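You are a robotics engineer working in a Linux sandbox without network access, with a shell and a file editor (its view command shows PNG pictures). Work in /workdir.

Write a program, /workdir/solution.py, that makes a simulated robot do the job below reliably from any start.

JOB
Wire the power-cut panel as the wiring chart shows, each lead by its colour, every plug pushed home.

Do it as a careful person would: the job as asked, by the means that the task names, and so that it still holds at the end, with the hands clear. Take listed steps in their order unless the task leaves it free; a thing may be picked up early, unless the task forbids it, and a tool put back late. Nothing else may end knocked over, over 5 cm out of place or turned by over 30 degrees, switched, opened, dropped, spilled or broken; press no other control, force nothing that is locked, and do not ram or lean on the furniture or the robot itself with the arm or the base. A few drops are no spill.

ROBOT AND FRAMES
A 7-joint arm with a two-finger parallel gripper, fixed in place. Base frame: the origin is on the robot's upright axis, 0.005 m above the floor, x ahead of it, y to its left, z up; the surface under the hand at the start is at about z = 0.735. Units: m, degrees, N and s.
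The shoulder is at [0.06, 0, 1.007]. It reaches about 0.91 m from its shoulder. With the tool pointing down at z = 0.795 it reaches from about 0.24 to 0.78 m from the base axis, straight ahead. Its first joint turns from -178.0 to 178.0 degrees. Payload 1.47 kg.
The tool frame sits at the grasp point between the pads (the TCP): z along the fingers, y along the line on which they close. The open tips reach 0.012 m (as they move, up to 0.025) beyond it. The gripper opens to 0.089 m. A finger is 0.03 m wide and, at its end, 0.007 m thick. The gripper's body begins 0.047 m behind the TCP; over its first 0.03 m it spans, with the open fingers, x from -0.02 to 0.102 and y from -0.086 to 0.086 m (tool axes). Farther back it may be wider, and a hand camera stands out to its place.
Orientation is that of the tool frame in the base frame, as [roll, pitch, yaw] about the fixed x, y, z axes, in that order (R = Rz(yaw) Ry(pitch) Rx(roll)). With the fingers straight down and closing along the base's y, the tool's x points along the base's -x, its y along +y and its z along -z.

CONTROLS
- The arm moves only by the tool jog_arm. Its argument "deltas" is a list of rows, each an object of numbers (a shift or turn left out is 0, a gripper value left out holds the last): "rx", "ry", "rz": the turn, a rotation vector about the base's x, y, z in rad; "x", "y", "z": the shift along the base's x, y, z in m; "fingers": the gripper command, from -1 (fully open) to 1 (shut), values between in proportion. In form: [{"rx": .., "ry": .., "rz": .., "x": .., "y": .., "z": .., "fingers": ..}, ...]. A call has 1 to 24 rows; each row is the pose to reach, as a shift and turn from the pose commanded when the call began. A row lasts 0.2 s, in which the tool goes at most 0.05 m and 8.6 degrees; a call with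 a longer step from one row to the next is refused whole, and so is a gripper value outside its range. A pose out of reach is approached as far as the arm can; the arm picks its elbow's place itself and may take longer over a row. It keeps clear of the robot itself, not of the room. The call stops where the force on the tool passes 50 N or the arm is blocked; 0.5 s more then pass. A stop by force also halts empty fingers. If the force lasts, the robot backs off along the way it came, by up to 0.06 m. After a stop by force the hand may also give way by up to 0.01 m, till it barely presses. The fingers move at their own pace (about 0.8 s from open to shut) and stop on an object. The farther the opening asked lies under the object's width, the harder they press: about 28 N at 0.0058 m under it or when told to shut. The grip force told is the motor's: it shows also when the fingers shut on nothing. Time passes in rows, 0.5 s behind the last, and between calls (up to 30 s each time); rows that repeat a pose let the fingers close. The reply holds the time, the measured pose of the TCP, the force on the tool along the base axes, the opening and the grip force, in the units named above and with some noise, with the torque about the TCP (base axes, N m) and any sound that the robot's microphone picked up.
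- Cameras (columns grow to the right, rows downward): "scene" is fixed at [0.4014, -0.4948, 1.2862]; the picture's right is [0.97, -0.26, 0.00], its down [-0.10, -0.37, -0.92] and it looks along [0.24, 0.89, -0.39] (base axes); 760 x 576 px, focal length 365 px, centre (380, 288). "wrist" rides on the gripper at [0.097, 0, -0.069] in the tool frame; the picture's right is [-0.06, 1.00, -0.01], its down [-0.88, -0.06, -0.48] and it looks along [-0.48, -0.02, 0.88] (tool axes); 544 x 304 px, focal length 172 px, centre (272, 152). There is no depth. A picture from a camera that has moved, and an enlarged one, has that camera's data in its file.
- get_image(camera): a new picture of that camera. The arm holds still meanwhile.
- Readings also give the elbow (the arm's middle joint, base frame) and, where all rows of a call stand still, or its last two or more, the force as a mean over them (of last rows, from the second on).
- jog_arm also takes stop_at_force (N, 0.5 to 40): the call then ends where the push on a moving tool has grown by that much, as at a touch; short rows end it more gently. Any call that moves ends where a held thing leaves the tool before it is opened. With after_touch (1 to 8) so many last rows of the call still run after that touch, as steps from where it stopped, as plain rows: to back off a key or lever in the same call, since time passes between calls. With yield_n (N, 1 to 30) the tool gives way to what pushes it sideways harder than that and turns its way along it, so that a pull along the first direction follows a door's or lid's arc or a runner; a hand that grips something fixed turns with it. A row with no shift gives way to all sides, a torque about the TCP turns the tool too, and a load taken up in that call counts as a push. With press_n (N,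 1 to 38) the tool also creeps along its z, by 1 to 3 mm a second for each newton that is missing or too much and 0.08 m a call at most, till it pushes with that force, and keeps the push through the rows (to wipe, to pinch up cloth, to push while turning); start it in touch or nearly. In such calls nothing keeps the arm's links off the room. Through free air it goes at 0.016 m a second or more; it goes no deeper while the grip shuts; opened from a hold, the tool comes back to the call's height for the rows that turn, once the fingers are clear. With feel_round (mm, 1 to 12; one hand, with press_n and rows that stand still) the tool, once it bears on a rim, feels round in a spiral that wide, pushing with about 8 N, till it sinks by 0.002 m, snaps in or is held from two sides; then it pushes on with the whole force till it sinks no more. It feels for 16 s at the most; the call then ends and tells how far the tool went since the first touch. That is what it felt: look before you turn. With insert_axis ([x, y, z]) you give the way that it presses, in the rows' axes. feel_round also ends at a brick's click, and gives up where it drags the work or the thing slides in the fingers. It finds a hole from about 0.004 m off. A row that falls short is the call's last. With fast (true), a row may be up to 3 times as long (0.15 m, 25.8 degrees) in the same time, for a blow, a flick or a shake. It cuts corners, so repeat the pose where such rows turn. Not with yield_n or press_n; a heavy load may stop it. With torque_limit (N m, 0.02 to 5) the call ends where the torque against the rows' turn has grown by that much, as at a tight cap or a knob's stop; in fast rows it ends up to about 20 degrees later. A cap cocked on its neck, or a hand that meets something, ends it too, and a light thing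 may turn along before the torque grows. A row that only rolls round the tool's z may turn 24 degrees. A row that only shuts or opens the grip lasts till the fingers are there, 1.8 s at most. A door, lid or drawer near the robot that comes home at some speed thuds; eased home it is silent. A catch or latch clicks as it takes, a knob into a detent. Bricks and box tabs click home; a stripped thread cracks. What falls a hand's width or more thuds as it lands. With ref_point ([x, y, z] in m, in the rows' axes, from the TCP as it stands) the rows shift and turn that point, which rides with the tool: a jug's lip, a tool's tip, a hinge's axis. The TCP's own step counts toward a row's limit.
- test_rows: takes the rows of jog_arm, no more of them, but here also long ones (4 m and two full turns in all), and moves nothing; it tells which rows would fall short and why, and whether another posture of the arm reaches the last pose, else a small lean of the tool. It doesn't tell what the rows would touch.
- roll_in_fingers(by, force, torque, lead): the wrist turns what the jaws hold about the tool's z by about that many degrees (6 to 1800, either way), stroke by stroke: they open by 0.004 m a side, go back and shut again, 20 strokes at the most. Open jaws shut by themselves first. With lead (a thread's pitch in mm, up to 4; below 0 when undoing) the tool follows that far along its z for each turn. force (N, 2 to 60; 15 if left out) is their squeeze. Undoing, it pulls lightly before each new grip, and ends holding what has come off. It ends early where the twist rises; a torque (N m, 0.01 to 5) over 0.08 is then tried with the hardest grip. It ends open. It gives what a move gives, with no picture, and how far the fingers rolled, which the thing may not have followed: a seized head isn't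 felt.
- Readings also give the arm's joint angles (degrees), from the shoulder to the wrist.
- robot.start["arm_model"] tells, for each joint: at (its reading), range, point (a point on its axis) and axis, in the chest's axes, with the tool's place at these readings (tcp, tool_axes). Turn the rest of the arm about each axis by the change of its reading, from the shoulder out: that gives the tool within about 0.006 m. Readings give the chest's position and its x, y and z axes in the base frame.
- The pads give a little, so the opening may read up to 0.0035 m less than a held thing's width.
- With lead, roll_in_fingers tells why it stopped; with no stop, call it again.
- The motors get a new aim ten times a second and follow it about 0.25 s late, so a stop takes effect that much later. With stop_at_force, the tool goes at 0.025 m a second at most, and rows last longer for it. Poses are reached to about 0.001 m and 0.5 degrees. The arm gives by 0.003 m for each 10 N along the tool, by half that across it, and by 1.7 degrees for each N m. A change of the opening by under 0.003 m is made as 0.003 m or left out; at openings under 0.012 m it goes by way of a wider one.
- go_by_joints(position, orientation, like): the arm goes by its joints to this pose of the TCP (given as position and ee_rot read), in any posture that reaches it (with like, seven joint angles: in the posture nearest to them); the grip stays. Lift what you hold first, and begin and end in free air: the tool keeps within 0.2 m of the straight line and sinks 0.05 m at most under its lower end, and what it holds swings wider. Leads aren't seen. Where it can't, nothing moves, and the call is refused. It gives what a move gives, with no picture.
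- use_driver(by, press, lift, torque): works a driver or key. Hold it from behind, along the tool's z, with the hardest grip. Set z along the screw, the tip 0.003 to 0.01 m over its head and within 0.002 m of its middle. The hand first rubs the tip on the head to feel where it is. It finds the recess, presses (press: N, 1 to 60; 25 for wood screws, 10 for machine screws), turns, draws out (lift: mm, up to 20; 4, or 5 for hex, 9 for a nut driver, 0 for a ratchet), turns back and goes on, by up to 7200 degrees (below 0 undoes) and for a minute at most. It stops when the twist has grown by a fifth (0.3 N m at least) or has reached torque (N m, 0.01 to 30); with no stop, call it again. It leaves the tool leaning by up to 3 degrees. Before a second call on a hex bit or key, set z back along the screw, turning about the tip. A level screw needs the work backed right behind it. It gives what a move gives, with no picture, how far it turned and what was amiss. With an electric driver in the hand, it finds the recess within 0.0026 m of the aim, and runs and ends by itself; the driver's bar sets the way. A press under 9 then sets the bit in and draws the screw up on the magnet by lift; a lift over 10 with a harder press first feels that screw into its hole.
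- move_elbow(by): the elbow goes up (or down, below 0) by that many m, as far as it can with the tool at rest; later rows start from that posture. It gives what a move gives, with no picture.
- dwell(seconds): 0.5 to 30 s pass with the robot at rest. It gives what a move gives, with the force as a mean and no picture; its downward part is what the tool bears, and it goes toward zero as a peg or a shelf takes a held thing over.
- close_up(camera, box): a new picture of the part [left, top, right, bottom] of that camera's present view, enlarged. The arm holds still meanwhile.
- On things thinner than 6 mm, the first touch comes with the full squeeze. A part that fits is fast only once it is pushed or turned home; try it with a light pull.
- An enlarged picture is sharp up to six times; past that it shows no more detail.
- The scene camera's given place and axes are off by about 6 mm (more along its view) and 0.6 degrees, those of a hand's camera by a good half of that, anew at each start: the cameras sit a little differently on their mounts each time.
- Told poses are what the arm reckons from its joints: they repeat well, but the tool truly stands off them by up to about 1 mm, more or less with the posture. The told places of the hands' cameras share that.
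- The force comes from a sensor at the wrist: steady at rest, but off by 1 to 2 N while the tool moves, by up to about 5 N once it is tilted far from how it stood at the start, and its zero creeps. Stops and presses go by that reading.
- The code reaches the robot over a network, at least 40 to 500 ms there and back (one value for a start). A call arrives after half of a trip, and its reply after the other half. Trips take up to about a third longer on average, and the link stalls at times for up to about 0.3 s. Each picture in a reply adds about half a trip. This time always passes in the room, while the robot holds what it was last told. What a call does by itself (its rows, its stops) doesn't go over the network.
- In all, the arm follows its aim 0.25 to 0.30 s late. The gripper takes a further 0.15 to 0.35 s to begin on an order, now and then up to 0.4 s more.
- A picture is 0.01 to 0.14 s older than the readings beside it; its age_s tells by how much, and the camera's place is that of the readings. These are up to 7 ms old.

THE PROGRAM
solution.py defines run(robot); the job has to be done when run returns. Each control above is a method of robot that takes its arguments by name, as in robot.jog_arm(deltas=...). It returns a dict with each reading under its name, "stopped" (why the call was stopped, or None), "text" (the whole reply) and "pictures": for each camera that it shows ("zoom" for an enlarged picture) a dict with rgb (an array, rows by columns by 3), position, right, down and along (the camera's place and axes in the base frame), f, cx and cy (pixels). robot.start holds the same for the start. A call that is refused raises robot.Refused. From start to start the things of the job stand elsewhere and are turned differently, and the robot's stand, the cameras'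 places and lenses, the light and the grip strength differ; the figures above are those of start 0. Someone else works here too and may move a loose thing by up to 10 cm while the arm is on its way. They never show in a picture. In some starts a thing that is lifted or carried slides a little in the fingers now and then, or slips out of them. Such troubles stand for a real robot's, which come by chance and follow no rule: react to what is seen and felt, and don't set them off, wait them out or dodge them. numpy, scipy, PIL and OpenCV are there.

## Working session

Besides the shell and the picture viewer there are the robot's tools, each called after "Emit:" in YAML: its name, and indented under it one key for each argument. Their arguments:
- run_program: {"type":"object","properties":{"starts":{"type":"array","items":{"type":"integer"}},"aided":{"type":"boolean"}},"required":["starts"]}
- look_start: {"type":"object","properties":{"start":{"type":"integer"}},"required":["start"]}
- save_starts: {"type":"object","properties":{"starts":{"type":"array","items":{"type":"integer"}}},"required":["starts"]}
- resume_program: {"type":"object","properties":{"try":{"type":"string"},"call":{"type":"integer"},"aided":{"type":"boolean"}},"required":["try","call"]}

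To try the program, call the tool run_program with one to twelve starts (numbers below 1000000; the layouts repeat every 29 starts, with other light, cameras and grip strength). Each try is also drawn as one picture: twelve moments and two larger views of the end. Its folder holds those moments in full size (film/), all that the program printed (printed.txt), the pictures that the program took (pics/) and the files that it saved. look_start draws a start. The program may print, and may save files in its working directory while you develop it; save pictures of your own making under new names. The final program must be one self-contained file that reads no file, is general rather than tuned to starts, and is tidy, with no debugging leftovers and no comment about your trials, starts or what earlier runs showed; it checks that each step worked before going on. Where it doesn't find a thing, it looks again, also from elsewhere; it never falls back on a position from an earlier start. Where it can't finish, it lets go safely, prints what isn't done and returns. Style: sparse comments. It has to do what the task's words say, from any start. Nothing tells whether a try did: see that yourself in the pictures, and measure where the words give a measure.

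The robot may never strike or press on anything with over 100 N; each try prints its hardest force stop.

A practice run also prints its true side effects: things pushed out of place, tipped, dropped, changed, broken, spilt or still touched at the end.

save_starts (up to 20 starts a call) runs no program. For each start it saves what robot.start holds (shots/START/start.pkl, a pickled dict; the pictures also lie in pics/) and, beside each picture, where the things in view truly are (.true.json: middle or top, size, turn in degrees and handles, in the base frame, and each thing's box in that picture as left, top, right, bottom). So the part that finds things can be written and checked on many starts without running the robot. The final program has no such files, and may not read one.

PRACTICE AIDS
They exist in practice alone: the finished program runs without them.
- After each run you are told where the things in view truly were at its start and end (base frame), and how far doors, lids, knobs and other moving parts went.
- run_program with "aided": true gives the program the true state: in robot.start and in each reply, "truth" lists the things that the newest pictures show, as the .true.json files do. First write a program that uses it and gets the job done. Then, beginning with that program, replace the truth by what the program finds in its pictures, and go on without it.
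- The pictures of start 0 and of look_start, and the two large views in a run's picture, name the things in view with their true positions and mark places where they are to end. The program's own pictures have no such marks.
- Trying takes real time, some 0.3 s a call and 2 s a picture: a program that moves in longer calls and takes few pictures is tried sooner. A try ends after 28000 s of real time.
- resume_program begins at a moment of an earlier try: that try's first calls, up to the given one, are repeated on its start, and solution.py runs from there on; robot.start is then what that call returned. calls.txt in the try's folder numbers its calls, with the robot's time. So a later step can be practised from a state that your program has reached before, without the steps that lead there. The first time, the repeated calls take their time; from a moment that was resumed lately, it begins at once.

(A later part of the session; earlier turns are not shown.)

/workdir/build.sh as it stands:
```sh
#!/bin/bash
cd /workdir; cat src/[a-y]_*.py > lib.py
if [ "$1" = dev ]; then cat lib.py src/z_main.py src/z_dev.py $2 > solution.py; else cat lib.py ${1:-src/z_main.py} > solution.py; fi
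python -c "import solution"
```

Emit:
run_program:
  starts: [290,291,292,293,294,295,296,297,302,303,304,312]

```text
start 290: the program ran to its end; ended at 959 s after 475 calls; force stops 0; side effects: none; picture: runs/053_start290/film.png
truly, at the start (base frame, m): red lead middle [0.22, 0.38, 0.737]; red plug middle [0.02, 0.503, 0.741], turned 79.0 degrees; red plug middle [0.413, 0.236, 0.741], turned -96.0 degrees; black lead middle [0.228, 0.505, 0.738]; black plug middle [0.121, 0.615, 0.741], turned 24.0 degrees; black plug middle [0.376, 0.454, 0.741], turned -101.0 degrees; yellow lead middle [0.149, 0.528, 0.738]; yellow plug middle [0.011, 0.586, 0.741], turned 75.0 degrees; yellow plug middle [0.272, 0.442, 0.741], turned -113.0 degrees; blue lead middle [0.44, 0.307, 0.738]; blue plug middle [0.156, 0.449, 0.742], turned 63.0 degrees; blue plug middle [0.682, 0.119, 0.741], turned -157.0 degrees; white lead middle [0.527, 0.295, 0.739]; white plug middle [0.416, 0.345, 0.74], turned 39.0 degrees; white plug middle [0.655, 0.258, 0.742], turned -107.0 degrees; green lead middle [0.617, 0.277, 0.739]
truly, at the end (base frame, m): red lead middle [0.165, 0.468, 0.748]; red plug middle [0.078, 0.655, 0.769], turned -32.0 degrees; red plug middle [0.362, 0.478, 0.769], turned -32.0 degrees; black lead middle [0.305, 0.414, 0.754]; black plug middle [0.298, 0.518, 0.769], turned -32.0 degrees; black plug middle [0.398, 0.455, 0.769], turned -32.0 degrees; yellow lead middle [0.111, 0.537, 0.758]; yellow plug middle [0.122, 0.631, 0.769], turned -32.0 degrees; yellow plug middle [0.19, 0.588, 0.769], turned -32.0 degrees; blue lead middle [0.388, 0.317, 0.746]; blue plug middle [0.262, 0.542, 0.769], turned -32.0 degrees; blue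 plug middle [0.628, 0.312, 0.769], turned -32.0 degrees; white lead middle [0.496, 0.317, 0.761]; white plug middle [0.471, 0.409, 0.769], turned -32.0 degrees; white plug middle [0.58, 0.341, 0.769], turned -32.0 degrees; green lead middle [0.602, 0.265, 0.745]
All leads are wired as the chart shows, and every plug is home.
whiR~ 1 blaL~ 2 yelR~ 3 greL~ 4 5 6 7 8 9 10 11

start 291: the program ran to its end; ended at 995 s after 490 calls; force stops 0; side effects: none; picture: runs/053_start291/film.png
truly, at the start (base frame, m): red lead middle [0.485, 0.016, 0.749]; red plug middle [0.349, 0.245, 0.752], turned 34.0 degrees; red plug middle [0.618, -0.213, 0.752], turned -143.0 degrees; black lead middle [0.427, 0.183, 0.749]; black plug middle [0.322, 0.304, 0.752], turned 49.0 degrees; black plug middle [0.526, 0.055, 0.752], turned -140.0 degrees; yellow lead middle [0.43, 0.233, 0.749]; yellow plug middle [0.393, 0.376, 0.752], turned 19.0 degrees; yellow plug middle [0.527, 0.134, 0.752], turned -110.0 degrees; blue lead middle [0.537, -0.073, 0.749]; blue plug middle [0.36, 0.19, 0.752], turned 36.0 degrees; blue plug middle [0.72, -0.333, 0.752], turned -145.0 degrees; white lead middle [0.671, -0.177, 0.749]; white plug middle [0.589, -0.077, 0.751], turned 70.0 degrees; white plug middle [0.729, -0.301, 0.752], turned -157.0 degrees; green lead middle [0.719, -0.173, 0.75]
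truly, at the end (base frame, m): red lead middle [0.394, 0.188, 0.759]; red plug middle [0.398, 0.394, 0.78], turned -57.0 degrees; red plug middle [0.576, 0.111, 0.78], turned -58.0 degrees; black lead middle [0.499, 0.076, 0.764]; black plug middle [0.535, 0.174, 0.781], turned -58.0 degrees; black plug middle [0.599, 0.075, 0.78], turned -58.0 degrees; yellow lead middle [0.376, 0.276, 0.765]; yellow plug middle [0.426, 0.353, 0.78], turned -58.0 degrees; yellow plug middle [0.469, 0.283, 0.78], turned -57.0 degrees; blue lead middle [0.525, -0.043, 0.758]; blue plug middle [0.514, 0.211, 0.78], turned -57.0 degrees; blue plug middle [0.744, -0.154, 0.78], turned -58.0 degrees; white lead middle [0.621, -0.091, 0.771]; white plug middle [0.644, 0.002, 0.78], turned -58.0 degrees; white plug middle [0.712, -0.108, 0.78], turned -58.0 degrees; green lead middle [0.699, -0.185, 0.755]
All leads are wired as the chart shows, and every plug is home.
1 greL~ 2 3 4 blaL~ blaL~ 5 6 7 8 redL~ 9 10 11

start 292: the program ran to its end; ended at 1007 s after 476 calls; force stops 0; side effects: none; picture: runs/053_start292/film.png
truly, at the start (base frame, m): red lead middle [0.419, 0.216, 0.738]; red plug middle [0.207, 0.36, 0.742], turned 77.0 degrees; red plug middle [0.599, 0.022, 0.742], turned -137.0 degrees; black lead middle [0.402, 0.339, 0.738]; black plug middle [0.285, 0.451, 0.742], turned 46.0 degrees; black plug middle [0.519, 0.227, 0.742], turned -134.0 degrees; yellow lead middle [0.373, 0.393, 0.74]; yellow plug middle [0.288, 0.505, 0.742], turned 76.0 degrees; yellow plug middle [0.428, 0.251, 0.742], turned -154.0 degrees; blue lead middle [0.556, 0.021, 0.738]; blue plug middle [0.338, 0.243, 0.742], turned 35.0 degrees; blue plug middle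 [0.797, -0.147, 0.742], turned -90.0 degrees; white lead middle [0.612, 0.017, 0.739]; white plug middle [0.522, 0.118, 0.741], turned 49.0 degrees; white plug middle [0.691, -0.094, 0.742], turned -137.0 degrees; green lead middle [0.679, 0.015, 0.74]
truly, at the end (base frame, m): red lead middle [0.314, 0.325, 0.749]; red plug middle [0.287, 0.525, 0.77], turned -48.0 degrees; red plug middle [0.508, 0.275, 0.769], turned -49.0 degrees; black lead middle [0.427, 0.259, 0.757]; black plug middle [0.458, 0.331, 0.769], turned -49.0 degrees; black plug middle [0.535, 0.242, 0.77], turned 130.0 degrees; yellow lead middle [0.282, 0.412, 0.755]; yellow plug middle [0.322, 0.49, 0.77], turned -49.0 degrees; yellow plug middle [0.375, 0.429, 0.769], turned -48.0 degrees; blue lead middle [0.489, 0.11, 0.75]; blue plug middle [0.431, 0.365, 0.77], turned -48.0 degrees; blue plug middle [0.716, 0.04, 0.77], turned -49.0 degrees; white lead middle [0.584, 0.083, 0.764]; white plug middle [0.593, 0.178, 0.77], turned -49.0 degrees; white plug middle [0.678, 0.082, 0.77], turned -49.0 degrees; green lead middle [0.678, 0.002, 0.745]
All leads are wired as the chart shows, and every plug is home.
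1 yelL~ blaR~ 2 3 4 yelRt yelR~ 5 6 7 8 9 10 11

start 293: the program ran to its end; ended at 1065 s after 502 calls; force stops 0; side effects: none; picture: runs/053_start293/film.png
truly, at the start (base frame, m): red lead middle [0.533, 0.129, 0.751]; red plug middle [0.385, 0.351, 0.755], turned 32.0 degrees; red plug middle [0.676, -0.092, 0.755], turned -129.0 degrees; black lead middle [0.487, 0.274, 0.751]; black plug middle [0.396, 0.405, 0.755], turned 22.0 degrees; black plug middle [0.578, 0.152, 0.755], turned -176.0 degrees; yellow lead middle [0.416, 0.318, 0.751]; yellow plug middle [0.328, 0.443, 0.755], turned 35.0 degrees; yellow plug middle [0.504, 0.192, 0.755], turned -144.0 degrees; blue lead middle [0.503, 0.097, 0.751]; blue plug middle [0.317, 0.334, 0.755], turned 50.0 degrees; blue plug middle [0.686, -0.147, 0.755], turned -128.0 degrees; white lead middle [0.786, -0.067, 0.753]; white plug middle [0.725, 0.054, 0.754], turned 29.0 degrees; white plug middle [0.859, -0.181, 0.755], turned -137.0 degrees; green lead middle [0.785, -0.057, 0.753]
truly, at the end (base frame, m): red lead middle [0.434, 0.278, 0.763]; red plug middle [0.406, 0.49, 0.783], turned -53.0 degrees; red plug middle [0.605, 0.222, 0.782], turned -53.0 degrees; black lead middle [0.531, 0.181, 0.769]; black plug middle [0.56, 0.283, 0.783], turned -53.0 degrees; black plug middle [0.63, 0.188, 0.782], turned -54.0 degrees; yellow lead middle [0.395, 0.369, 0.766]; yellow plug middle [0.437, 0.452, 0.782], turned -54.0 degrees; yellow plug middle [0.485, 0.387, 0.783], turned -53.0 degrees; blue lead middle [0.563, 0.071, 0.76]; blue plug middle [0.536, 0.318, 0.782], turned -53.0 degrees; blue plug middle [0.794, -0.028, 0.783], turned -54.0 degrees; white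 lead middle [0.665, 0.026, 0.774]; white plug middle [0.682, 0.119, 0.783], turned -53.0 degrees; white plug middle [0.759, 0.016, 0.783], turned -53.0 degrees; green lead middle [0.748, -0.06, 0.759]
All leads are wired as the chart shows, and every plug is home.
1 whiR~ 2 3 4 redLt~ redL~ 5 redL 6 7 blaR~ 8 9 10 11

start 294: the program ran to its end; ended at 1123 s after 531 calls; force stops 0; side effects: none; picture: runs/053_start294/film.png
truly, at the start (base frame, m): red lead middle [0.28, 0.352, 0.739]; red plug middle [0.059, 0.503, 0.743], turned 56.0 degrees; red plug middle [0.5, 0.202, 0.743], turned -124.0 degrees; black lead middle [0.289, 0.399, 0.739]; black plug middle [0.15, 0.47, 0.743], turned 73.0 degrees; black plug middle [0.399, 0.284, 0.743], turned -143.0 degrees; yellow lead middle [0.197, 0.48, 0.74]; yellow plug middle [0.082, 0.576, 0.743], turned 33.0 degrees; yellow plug middle [0.338, 0.424, 0.743], turned -111.0 degrees; blue lead middle [0.367, 0.234, 0.739]; blue plug middle [0.105, 0.39, 0.743], turned 61.0 degrees; blue plug middle [0.621, 0.109, 0.743], turned -74.0 degrees; white lead middle [0.596, 0.192, 0.741]; white plug middle [0.517, 0.298, 0.742], turned 32.0 degrees; white plug middle [0.707, 0.122, 0.743], turned -117.0 degrees; green lead middle [0.58, 0.214, 0.741]
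truly, at the end (base frame, m): red lead middle [0.187, 0.419, 0.75]; red plug middle [0.11, 0.611, 0.77], turned -35.0 degrees; red plug middle [0.383, 0.418, 0.771], turned -36.0 degrees; black lead middle [0.323, 0.358, 0.756]; black plug middle [0.322, 0.462, 0.771], turned -35.0 degrees; black plug middle [0.418, 0.393, 0.771], turned -35.0 degrees; yellow lead middle [0.141, 0.489, 0.759]; yellow plug middle [0.152, 0.584, 0.771], turned -35.0 degrees; yellow plug middle [0.218, 0.537, 0.771], turned -35.0 degrees; blue lead middle [0.386, 0.265, 0.748]; blue plug middle [0.287, 0.487, 0.77], turned -35.0 degrees; blue plug middle [0.641, 0.239, 0.771], turned -36.0 degrees; white lead middle [0.501, 0.25, 0.759]; white plug middle [0.489, 0.344, 0.77], turned -35.0 degrees; white plug middle [0.594, 0.27, 0.771], turned -35.0 degrees; green lead middle [0.604, 0.187, 0.751]
All leads are wired as the chart shows, and every plug is home.
1 2 3 greL~ greL~ 4 redRt~ 5 6 redR~ redR~ 7 8 9 blaL~ 10 11

start 295: the program ran to its end; ended at 1030 s after 453 calls; force stops 0; side effects: none; picture: runs/053_start295/film.png
truly, at the start (base frame, m): red lead middle [0.422, 0.235, 0.748]; red plug middle [0.257, 0.445, 0.75], turned 37.0 degrees; red plug middle [0.598, 0.034, 0.753], turned -136.0 degrees; black lead middle [0.43, 0.36, 0.747]; black plug middle [0.357, 0.488, 0.75], turned 41.0 degrees; black plug middle [0.486, 0.215, 0.75], turned -167.0 degrees; yellow lead middle [0.326, 0.427, 0.747]; yellow plug middle [0.238, 0.541, 0.751], turned 25.0 degrees; yellow plug middle [0.395, 0.295, 0.751], turned -157.0 degrees; blue lead middle [0.507, 0.105, 0.747]; blue plug middle [0.287, 0.335, 0.751], turned 44.0 degrees; blue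 plug middle [0.727, -0.125, 0.751], turned -136.0 degrees; white lead middle [0.601, 0.043, 0.747]; white plug middle [0.532, 0.157, 0.749], turned 25.0 degrees; white plug middle [0.706, -0.037, 0.75], turned -114.0 degrees; green lead middle [0.694, 0.038, 0.748]
truly, at the end (base frame, m): red lead middle [0.34, 0.351, 0.757]; red plug middle [0.318, 0.556, 0.778], turned -50.0 degrees; red plug middle [0.529, 0.298, 0.778], turned -51.0 degrees; black lead middle [0.457, 0.256, 0.762]; black plug middle [0.482, 0.357, 0.778], turned -51.0 degrees; black plug middle [0.556, 0.265, 0.778], turned -51.0 degrees; yellow lead middle [0.323, 0.426, 0.764]; yellow plug middle [0.351, 0.519, 0.778], turned -51.0 degrees; yellow plug middle [0.402, 0.457, 0.778], turned -50.0 degrees; blue lead middle [0.499, 0.141, 0.757]; blue plug middle [0.456, 0.391, 0.778], turned -50.0 degrees; blue plug middle [0.73, 0.057, 0.778], turned -51.0 degrees; white lead middle [0.598, 0.104, 0.77]; white plug middle [0.612, 0.199, 0.778], turned -51.0 degrees; white plug middle [0.693, 0.099, 0.778], turned -51.0 degrees; green lead middle [0.688, 0.021, 0.755]
All leads are wired as the chart shows, and every plug is home.
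greL~ 1 2 redR~ 3 4 5 6 7 blaL~ 8 9 10 11

start 296: the program ran to its end; ended at 991 s after 461 calls; force stops 0; side effects: none; picture: runs/053_start296/film.png
truly, at the start (base frame, m): red lead middle [0.436, 0.17, 0.751]; red plug middle [0.294, 0.395, 0.754], turned 32.0 degrees; red plug middle [0.579, -0.055, 0.754], turned -148.0 degrees; black lead middle [0.409, 0.346, 0.751]; black plug middle [0.356, 0.496, 0.754], turned 20.0 degrees; black plug middle [0.473, 0.201, 0.754], turned -162.0 degrees; yellow lead middle [0.343, 0.388, 0.751]; yellow plug middle [0.269, 0.509, 0.755], turned 57.0 degrees; yellow plug middle [0.407, 0.251, 0.755], turned -149.0 degrees; blue lead middle [0.477, 0.024, 0.751]; blue plug middle [0.289, 0.28, 0.755], turned 35.0 degrees; blue plug middle [0.678, -0.209, 0.755], turned -107.0 degrees; white lead middle [0.581, -0.016, 0.751]; white plug middle [0.5, 0.091, 0.753], turned 38.0 degrees; white plug middle [0.629, -0.137, 0.754], turned -180.0 degrees; green lead middle [0.637, -0.019, 0.752]
truly, at the end (base frame, m): red lead middle [0.325, 0.329, 0.761]; red plug middle [0.507, 0.251, 0.782], turned -58.0 degrees; black lead middle [0.428, 0.217, 0.766]; black plug middle [0.467, 0.315, 0.782], turned -58.0 degrees; black plug middle [0.528, 0.214, 0.782], turned -58.0 degrees; yellow lead middle [0.313, 0.409, 0.768]; yellow plug middle [0.401, 0.424, 0.782], turned -57.0 degrees; blue lead middle [0.449, 0.106, 0.76]; blue plug middle [0.446, 0.352, 0.782], turned -57.0 degrees; blue plug middle [0.673, -0.015, 0.782], turned -59.0 degrees; white lead middle [0.549, 0.049, 0.775]; white plug middle [0.574, 0.141, 0.783], turned -59.0 degrees; white plug middle [0.642, 0.032,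 0.782], turned -58.0 degrees; green lead middle [0.624, -0.043, 0.759]; green plug middle [0.597, 0.105, 0.782], turned -58.0 degrees; rooibos sampler middle [0.752, -0.297, 0.77], turned 46.0 degrees
All leads are wired as the chart shows, and every plug is home.
1 greL~ 2 3 4 5 redL~ 6 7 blaL~ 8 9 10 11

start 297: the program ran to its end; ended at 918 s after 409 calls; force stops 0; side effects: none; picture: runs/053_start297/film.png
truly, at the start (base frame, m): red lead middle [0.378, 0.387, 0.736]; red plug middle [0.161, 0.518, 0.739], turned 63.0 degrees; red plug middle [0.573, 0.243, 0.739], turned -96.0 degrees; black lead middle [0.242, 0.513, 0.736]; black plug middle [0.141, 0.626, 0.739], turned 22.0 degrees; black plug middle [0.39, 0.471, 0.739], turned -92.0 degrees; yellow lead middle [0.167, 0.443, 0.736]; yellow plug middle [0.041, 0.531, 0.74], turned 55.0 degrees; yellow plug middle [0.294, 0.357, 0.74], turned -124.0 degrees; blue lead middle [0.391, 0.312, 0.736]; blue plug middle [0.104, 0.442, 0.74], turned 79.0 degrees; blue plug middle [0.666, 0.152, 0.74], turned -120.0 degrees; white lead middle [0.642, 0.208, 0.736]; white plug middle [0.559, 0.307, 0.738], turned 28.0 degrees; white plug middle [0.76, 0.159, 0.739], turned -110.0 degrees; green lead middle [0.629, 0.304, 0.737]
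truly, at the end (base frame, m): red lead middle [0.203, 0.473, 0.746]; red plug middle [0.4, 0.481, 0.767], turned -33.0 degrees; black lead middle [0.342, 0.418, 0.751]; black plug middle [0.336, 0.521, 0.767], turned -33.0 degrees; black plug middle [0.436, 0.457, 0.767], turned -32.0 degrees; yellow lead middle [0.152, 0.541, 0.756]; yellow plug middle [0.162, 0.636, 0.767], turned -33.0 degrees; yellow plug middle [0.229, 0.591, 0.767], turned -33.0 degrees; blue lead middle [0.419, 0.322, 0.745]; blue plug middle [0.302, 0.546, 0.767], turned -32.0 degrees; blue plug middle [0.666, 0.313, 0.767], turned -33.0 degrees; white lead middle [0.529, 0.316, 0.757]; white plug middle [0.509, 0.411, 0.767], turned -32.0 degrees; white plug middle [0.617, 0.342, 0.767], turned -33.0 degrees; green lead middle [0.625, 0.262, 0.743]; green plug middle [0.545, 0.388, 0.767], turned -32.0 degrees
All leads are wired as the chart shows, and every plug is home.
greL~ 1 2 3 4 5 6 7 8 9 10 11

start 302: the program ran to its end; ended at 1163 s after 606 calls; force stops 0; side effects: none; picture: runs/053_start302/film.png
truly, at the start (base frame, m): red lead middle [0.569, 0.078, 0.746]; red plug middle [0.371, 0.249, 0.75], turned 47.0 degrees; red plug middle [0.759, -0.107, 0.75], turned -134.0 degrees; black lead middle [0.463, 0.239, 0.746]; black plug middle [0.367, 0.367, 0.75], turned 30.0 degrees; black plug middle [0.591, 0.146, 0.75], turned -117.0 degrees; yellow lead middle [0.45, 0.227, 0.75]; yellow plug middle [0.35, 0.322, 0.751], turned 45.0 degrees; yellow plug middle [0.527, 0.098, 0.75], turned -153.0 degrees; blue lead middle [0.469, 0.028, 0.746]; blue plug middle [0.305, 0.293, 0.75], turned 17.0 degrees; blue plug middle [0.655, -0.196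, 0.75], turned -85.0 degrees; white lead middle [0.716, -0.167, 0.747]; white plug middle [0.633, -0.08, 0.749], turned 32.0 degrees; white plug middle [0.739, -0.284, 0.75], turned 157.0 degrees; green lead middle [0.725, -0.094, 0.749]
truly, at the end (base frame, m): red lead middle [0.415, 0.226, 0.757]; red plug middle [0.38, 0.44, 0.777], turned -53.0 degrees; red plug middle [0.577, 0.171, 0.777], turned -53.0 degrees; black lead middle [0.495, 0.139, 0.766]; black plug middle [0.532, 0.231, 0.778], turned -54.0 degrees; black plug middle [0.602, 0.135, 0.777], turned 34.0 degrees; yellow lead middle [0.376, 0.313, 0.761]; yellow plug middle [0.41, 0.401, 0.777], turned -56.0 degrees; yellow plug middle [0.458, 0.335, 0.778], turned -53.0 degrees; blue lead middle [0.529, 0.026, 0.755]; blue plug middle [0.509, 0.267, 0.778], turned -54.0 degrees; blue plug middle [0.764, -0.082, 0.778], turned -54.0 degrees; white lead middle [0.664, -0.013, 0.766]; white plug middle [0.653, 0.067, 0.777], turned -54.0 degrees; white plug middle [0.729, -0.038, 0.778], turned -177.0 degrees; green lead middle [0.707, -0.11, 0.753]
All leads are wired as the chart shows, and every plug is home.
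1 2 3 greL~ blaR~ blaL~ blaR~ redR~ 4 blaL~ 5 greL~ 6 whiR~ 7 8 blaL~ 9 10 11

start 303: the program ran to its end; ended at 1106 s after 582 calls; force stops 0; side effects: none; picture: runs/053_start303/film.png
truly, at the start (base frame, m): red lead middle [0.483, 0.188, 0.751]; red plug middle [0.273, 0.326, 0.754], turned 78.0 degrees; red plug middle [0.585, -0.035, 0.754], turned -174.0 degrees; black lead middle [0.494, 0.244, 0.751]; black plug middle [0.435, 0.389, 0.754], turned 14.0 degrees; black plug middle [0.601, 0.131, 0.754], turned -131.0 degrees; yellow lead middle [0.396, 0.29, 0.753]; yellow plug middle [0.316, 0.419, 0.755], turned 38.0 degrees; yellow plug middle [0.46, 0.151, 0.755], turned -148.0 degrees; blue lead middle [0.575, -0.042, 0.751]; blue plug middle [0.386, 0.2, 0.755], turned 26.0 degrees; blue plug middle [0.735, -0.273, 0.755], turned 167.0 degrees; white lead middle [0.747, -0.161, 0.757]; white plug middle [0.657, -0.061, 0.757], turned 42.0 degrees; white plug middle [0.814, -0.259, 0.754], turned -83.0 degrees; green lead middle [0.727, -0.118, 0.752]
truly, at the end (base frame, m): red lead middle [0.406, 0.238, 0.759]; red plug middle [0.404, 0.441, 0.782], turned -56.0 degrees; red plug middle [0.59, 0.164, 0.782], turned -56.0 degrees; black lead middle [0.513, 0.128, 0.766]; black plug middle [0.548, 0.226, 0.782], turned -56.0 degrees; black plug middle [0.614, 0.128, 0.782], turned -56.0 degrees; yellow lead middle [0.387, 0.316, 0.773]; yellow plug middle [0.433, 0.401, 0.782], turned -56.0 degrees; yellow plug middle [0.478, 0.333, 0.783], turned -56.0 degrees; blue lead middle [0.544, 0.008, 0.76]; blue plug middle [0.525, 0.262, 0.782], turned -55.0 degrees; blue plug middle [0.766, -0.096, 0.782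], turned -56.0 degrees; white lead middle [0.65, -0.037, 0.768]; white plug middle [0.662, 0.057, 0.782], turned -56.0 degrees; white plug middle [0.733, -0.051, 0.783], turned -56.0 degrees; green lead middle [0.721, -0.128, 0.759]
All leads are wired as the chart shows, and every plug is home.
1 2 blaL~ 3wm whiRsp whiR whiR~ 4 yelR~ 5w 6 blaR~ 7 8 9 greL~ 10 11

start 304: the program ran to its end; ended at 1063 s after 521 calls; force stops 0; side effects: none; picture: runs/053_start304/film.png
truly, at the start (base frame, m): red lead middle [0.331, 0.275, 0.75]; red plug middle [0.196, 0.498, 0.754], turned 43.0 degrees; red plug middle [0.47, 0.061, 0.754], turned -122.0 degrees; black lead middle [0.329, 0.416, 0.751]; black plug middle [0.256, 0.556, 0.754], turned 23.0 degrees; black plug middle [0.423, 0.293, 0.754], turned -159.0 degrees; yellow lead middle [0.304, 0.379, 0.751]; yellow plug middle [0.221, 0.508, 0.754], turned 33.0 degrees; yellow plug middle [0.386, 0.249, 0.754], turned -147.0 degrees; blue lead middle [0.292, 0.266, 0.75]; blue plug middle [0.098, 0.48, 0.754], turned 59.0 degrees; blue plug middle [0.441, 0.019, 0.754], turned -117.0 degrees; white lead middle [0.549, 0.06, 0.752]; white plug middle [0.45, 0.152, 0.753], turned 40.0 degrees; white plug middle [0.665, -0.012, 0.754], turned -119.0 degrees; green lead middle [0.608, 0.002, 0.752]
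truly, at the end (base frame, m): red lead middle [0.262, 0.362, 0.761]; red plug middle [0.252, 0.566, 0.782], turned -53.0 degrees; red plug middle [0.45, 0.297, 0.782], turned -54.0 degrees; black lead middle [0.375, 0.257, 0.765]; black plug middle [0.405, 0.358, 0.781], turned -54.0 degrees; black plug middle [0.474, 0.262, 0.782], turned -54.0 degrees; yellow lead middle [0.24, 0.441, 0.773]; yellow plug middle [0.282, 0.527, 0.782], turned -54.0 degrees; yellow plug middle [0.33, 0.461, 0.782], turned -54.0 degrees; blue lead middle [0.406, 0.147, 0.76]; blue plug middle [0.381, 0.393, 0.782], turned -53.0 degrees; blue plug middle [0.637, 0.045, 0.782], turned -54.0 degrees; white lead middle [0.509, 0.098, 0.775]; white plug middle [0.526, 0.193, 0.782], turned -54.0 degrees; white plug middle [0.602, 0.09, 0.782], turned -54.0 degrees; green lead middle [0.6, 0.01, 0.758]
All leads are wired as the chart shows, and every plug is home.
whiR~ 1 greL~ 2 yelL~ yelL~ 3 4 5 6 7 blaR~ 8 blaL~ 9 10 11

start 312: the program ran to its end; ended at 926 s after 499 calls; force stops 0; side effects: none; picture: runs/053_start312/film.png
truly, at the start (base frame, m): red lead middle [0.482, 0.175, 0.747]; red plug middle [0.355, 0.41, 0.751], turned 26.0 degrees; red plug middle [0.614, -0.057, 0.75], turned -150.0 degrees; black lead middle [0.344, 0.403, 0.747]; black plug middle [0.248, 0.533, 0.75], turned 37.0 degrees; black plug middle [0.441, 0.274, 0.75], turned -146.0 degrees; yellow lead middle [0.283, 0.363, 0.747]; yellow plug middle [0.212, 0.497, 0.751], turned 37.0 degrees; yellow plug middle [0.383, 0.253, 0.751], turned -121.0 degrees; blue lead middle [0.353, 0.188, 0.747]; blue plug middle [0.187, 0.435, 0.751], turned 20.0 degrees; blue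 plug middle [0.554, -0.011, 0.751], turned -165.0 degrees; white lead middle [0.565, 0.049, 0.75]; white plug middle [0.455, 0.125, 0.75], turned 65.0 degrees; white plug middle [0.657, -0.052, 0.75], turned -142.0 degrees; green lead middle [0.62, 0.04, 0.748]
truly, at the end (base frame, m): red lead middle [0.273, 0.357, 0.757]; red plug middle [0.248, 0.565, 0.778], turned -50.0 degrees; red plug middle [0.46, 0.307, 0.778], turned -51.0 degrees; black lead middle [0.381, 0.267, 0.769]; black plug middle [0.412, 0.365, 0.778], turned -50.0 degrees; black plug middle [0.486, 0.274, 0.778], turned -51.0 degrees; yellow lead middle [0.26, 0.432, 0.764]; yellow plug middle [0.281, 0.528, 0.778], turned -50.0 degrees; yellow plug middle [0.332, 0.465, 0.778], turned -50.0 degrees; blue lead middle [0.421, 0.165, 0.755]; blue plug middle [0.386, 0.4, 0.778], turned -50.0 degrees; blue plug middle [0.661, 0.066, 0.778], turned -51.0 degrees; white lead middle [0.53, 0.113, 0.768]; white plug middle [0.542, 0.207, 0.778], turned -50.0 degrees; white plug middle [0.624, 0.108, 0.778], turned -50.0 degrees; green lead middle [0.612, 0.033, 0.755]
All leads are wired as the chart shows, and every plug is home.
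greL~ blaL~ 1 2 3 4 5 blaL~ 6 7 8 blaL~ 9 10 bluL~ 11
```

View /workdir/runs/053_start302/film.png

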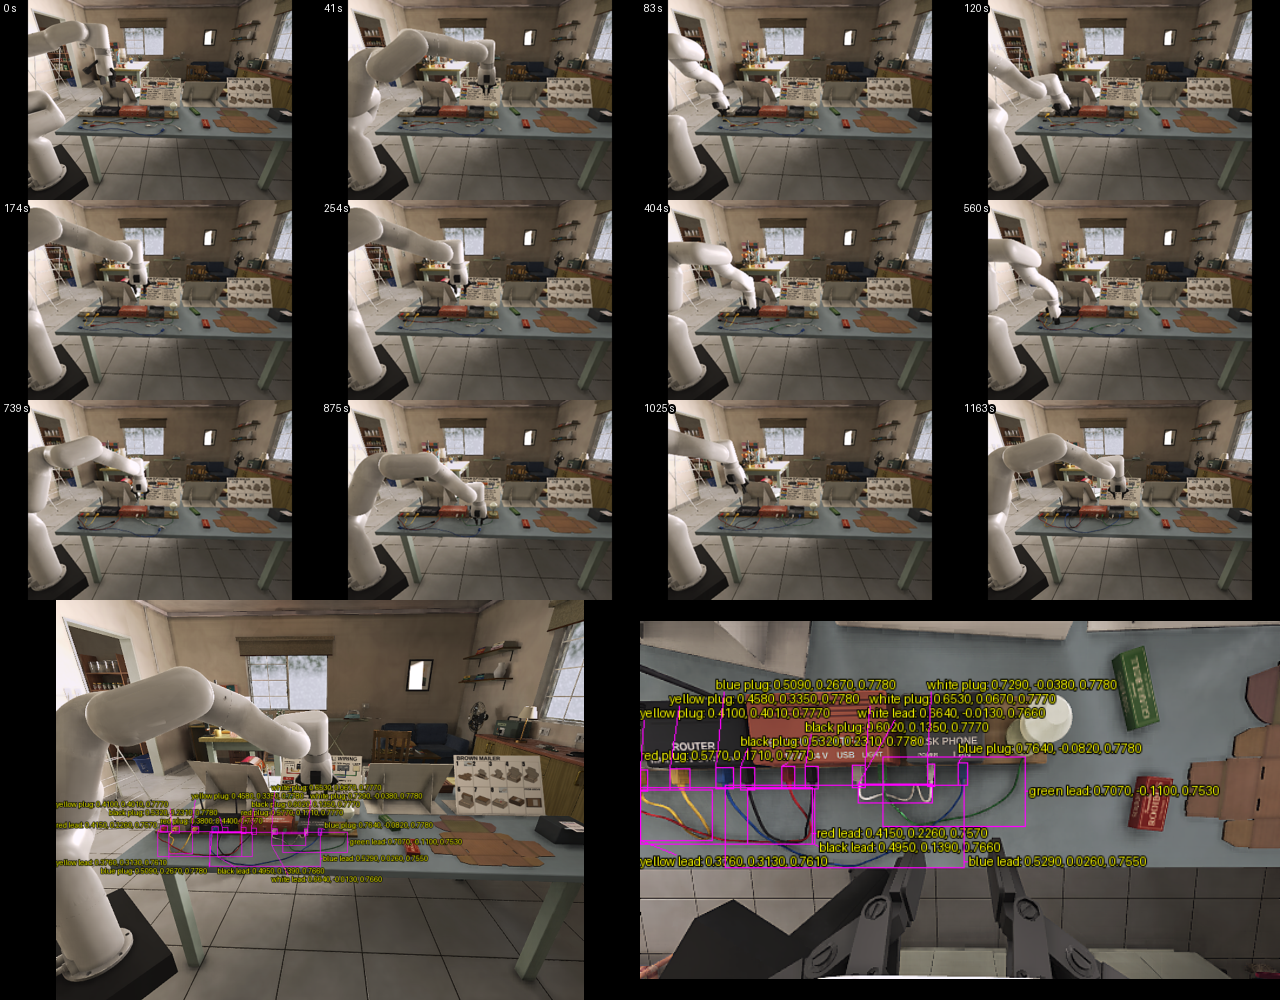

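```bash
cd /workdir && cp -r src src_053 && grep -h "^  inspect" runs/053_*/log.txt | awk '{print $3}' | sort -g | uniq -c | tr '\n' ';'; echo; grep "heard\|refused\|posture\|short\|left the" runs/053_*/log.txt | cut -c1-200; ls runs/053_start302 runs/053_start302/film
```

```text
      1 None;      1 -1.2;     48 -1.0;     22 -0.8;     25 -0.5;     10 -0.3;     19 -0.0;      4 0.2;      3 0.5;
runs/053_start291/log.txt:      refused go_by_joints it found no way there; nothing moved
runs/053_start291/log.txt:      refused go_by_joints it found no way there; nothing moved
runs/053_start291/log.txt:      refused go_by_joints it found no way there; nothing moved
runs/053_start292/log.txt:      refused go_by_joints it found no way there; nothing moved
runs/053_start293/log.txt:      refused go_by_joints it found no way there; nothing moved
runs/053_start293/log.txt:      short [-33 -3 6] [-14.6, 71.7, -26.9, 21.3, 41.0, 80.7, -62.1]
runs/053_start296/log.txt:      refused go_by_joints it found no way there; nothing moved
runs/053_start302/log.txt:      refused go_by_joints it found no way there; nothing moved
runs/053_start302/log.txt:      refused go_by_joints it found no way there; nothing moved
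runs/053_start304/log.txt:      posture jog_arm 73 [-69.9, 38.8, 62.7, 130.7, -39.0, 11.5, -19.0]
runs/053_start304/log.txt:      posture jog_arm 86 [-60.5, 29.6, 61.4, 134.5, -35.1, 7.3, -10.1]
runs/053_start304/log.txt:      refused go_by_joints it found no way there; nothing moved
runs/053_start302:
calls.txt
data.pkl
film
film.png
log.txt
maps0.png
maps1.png
maps2.png
maps3.png
pics
printed.txt
solution.py

runs/053_start302/film:
00_0s.png
01_41s.png
02_83s.png
03_120s.png
04_174s.png
05_254s.png
06_404s.png
07_560s.png
08_739s.png
09_875s.png
10_1025s.png
11_1163s.png
```

```bash
cd /workdir && ./build.sh && wc -l solution.py && grep -n "pickle\|imwrite\|open(\|truth" solution.py; md5sum solution.py
```

```text
1320 solution.py
5b19725436b4698fc3a7d52a3869368f  solution.py
```

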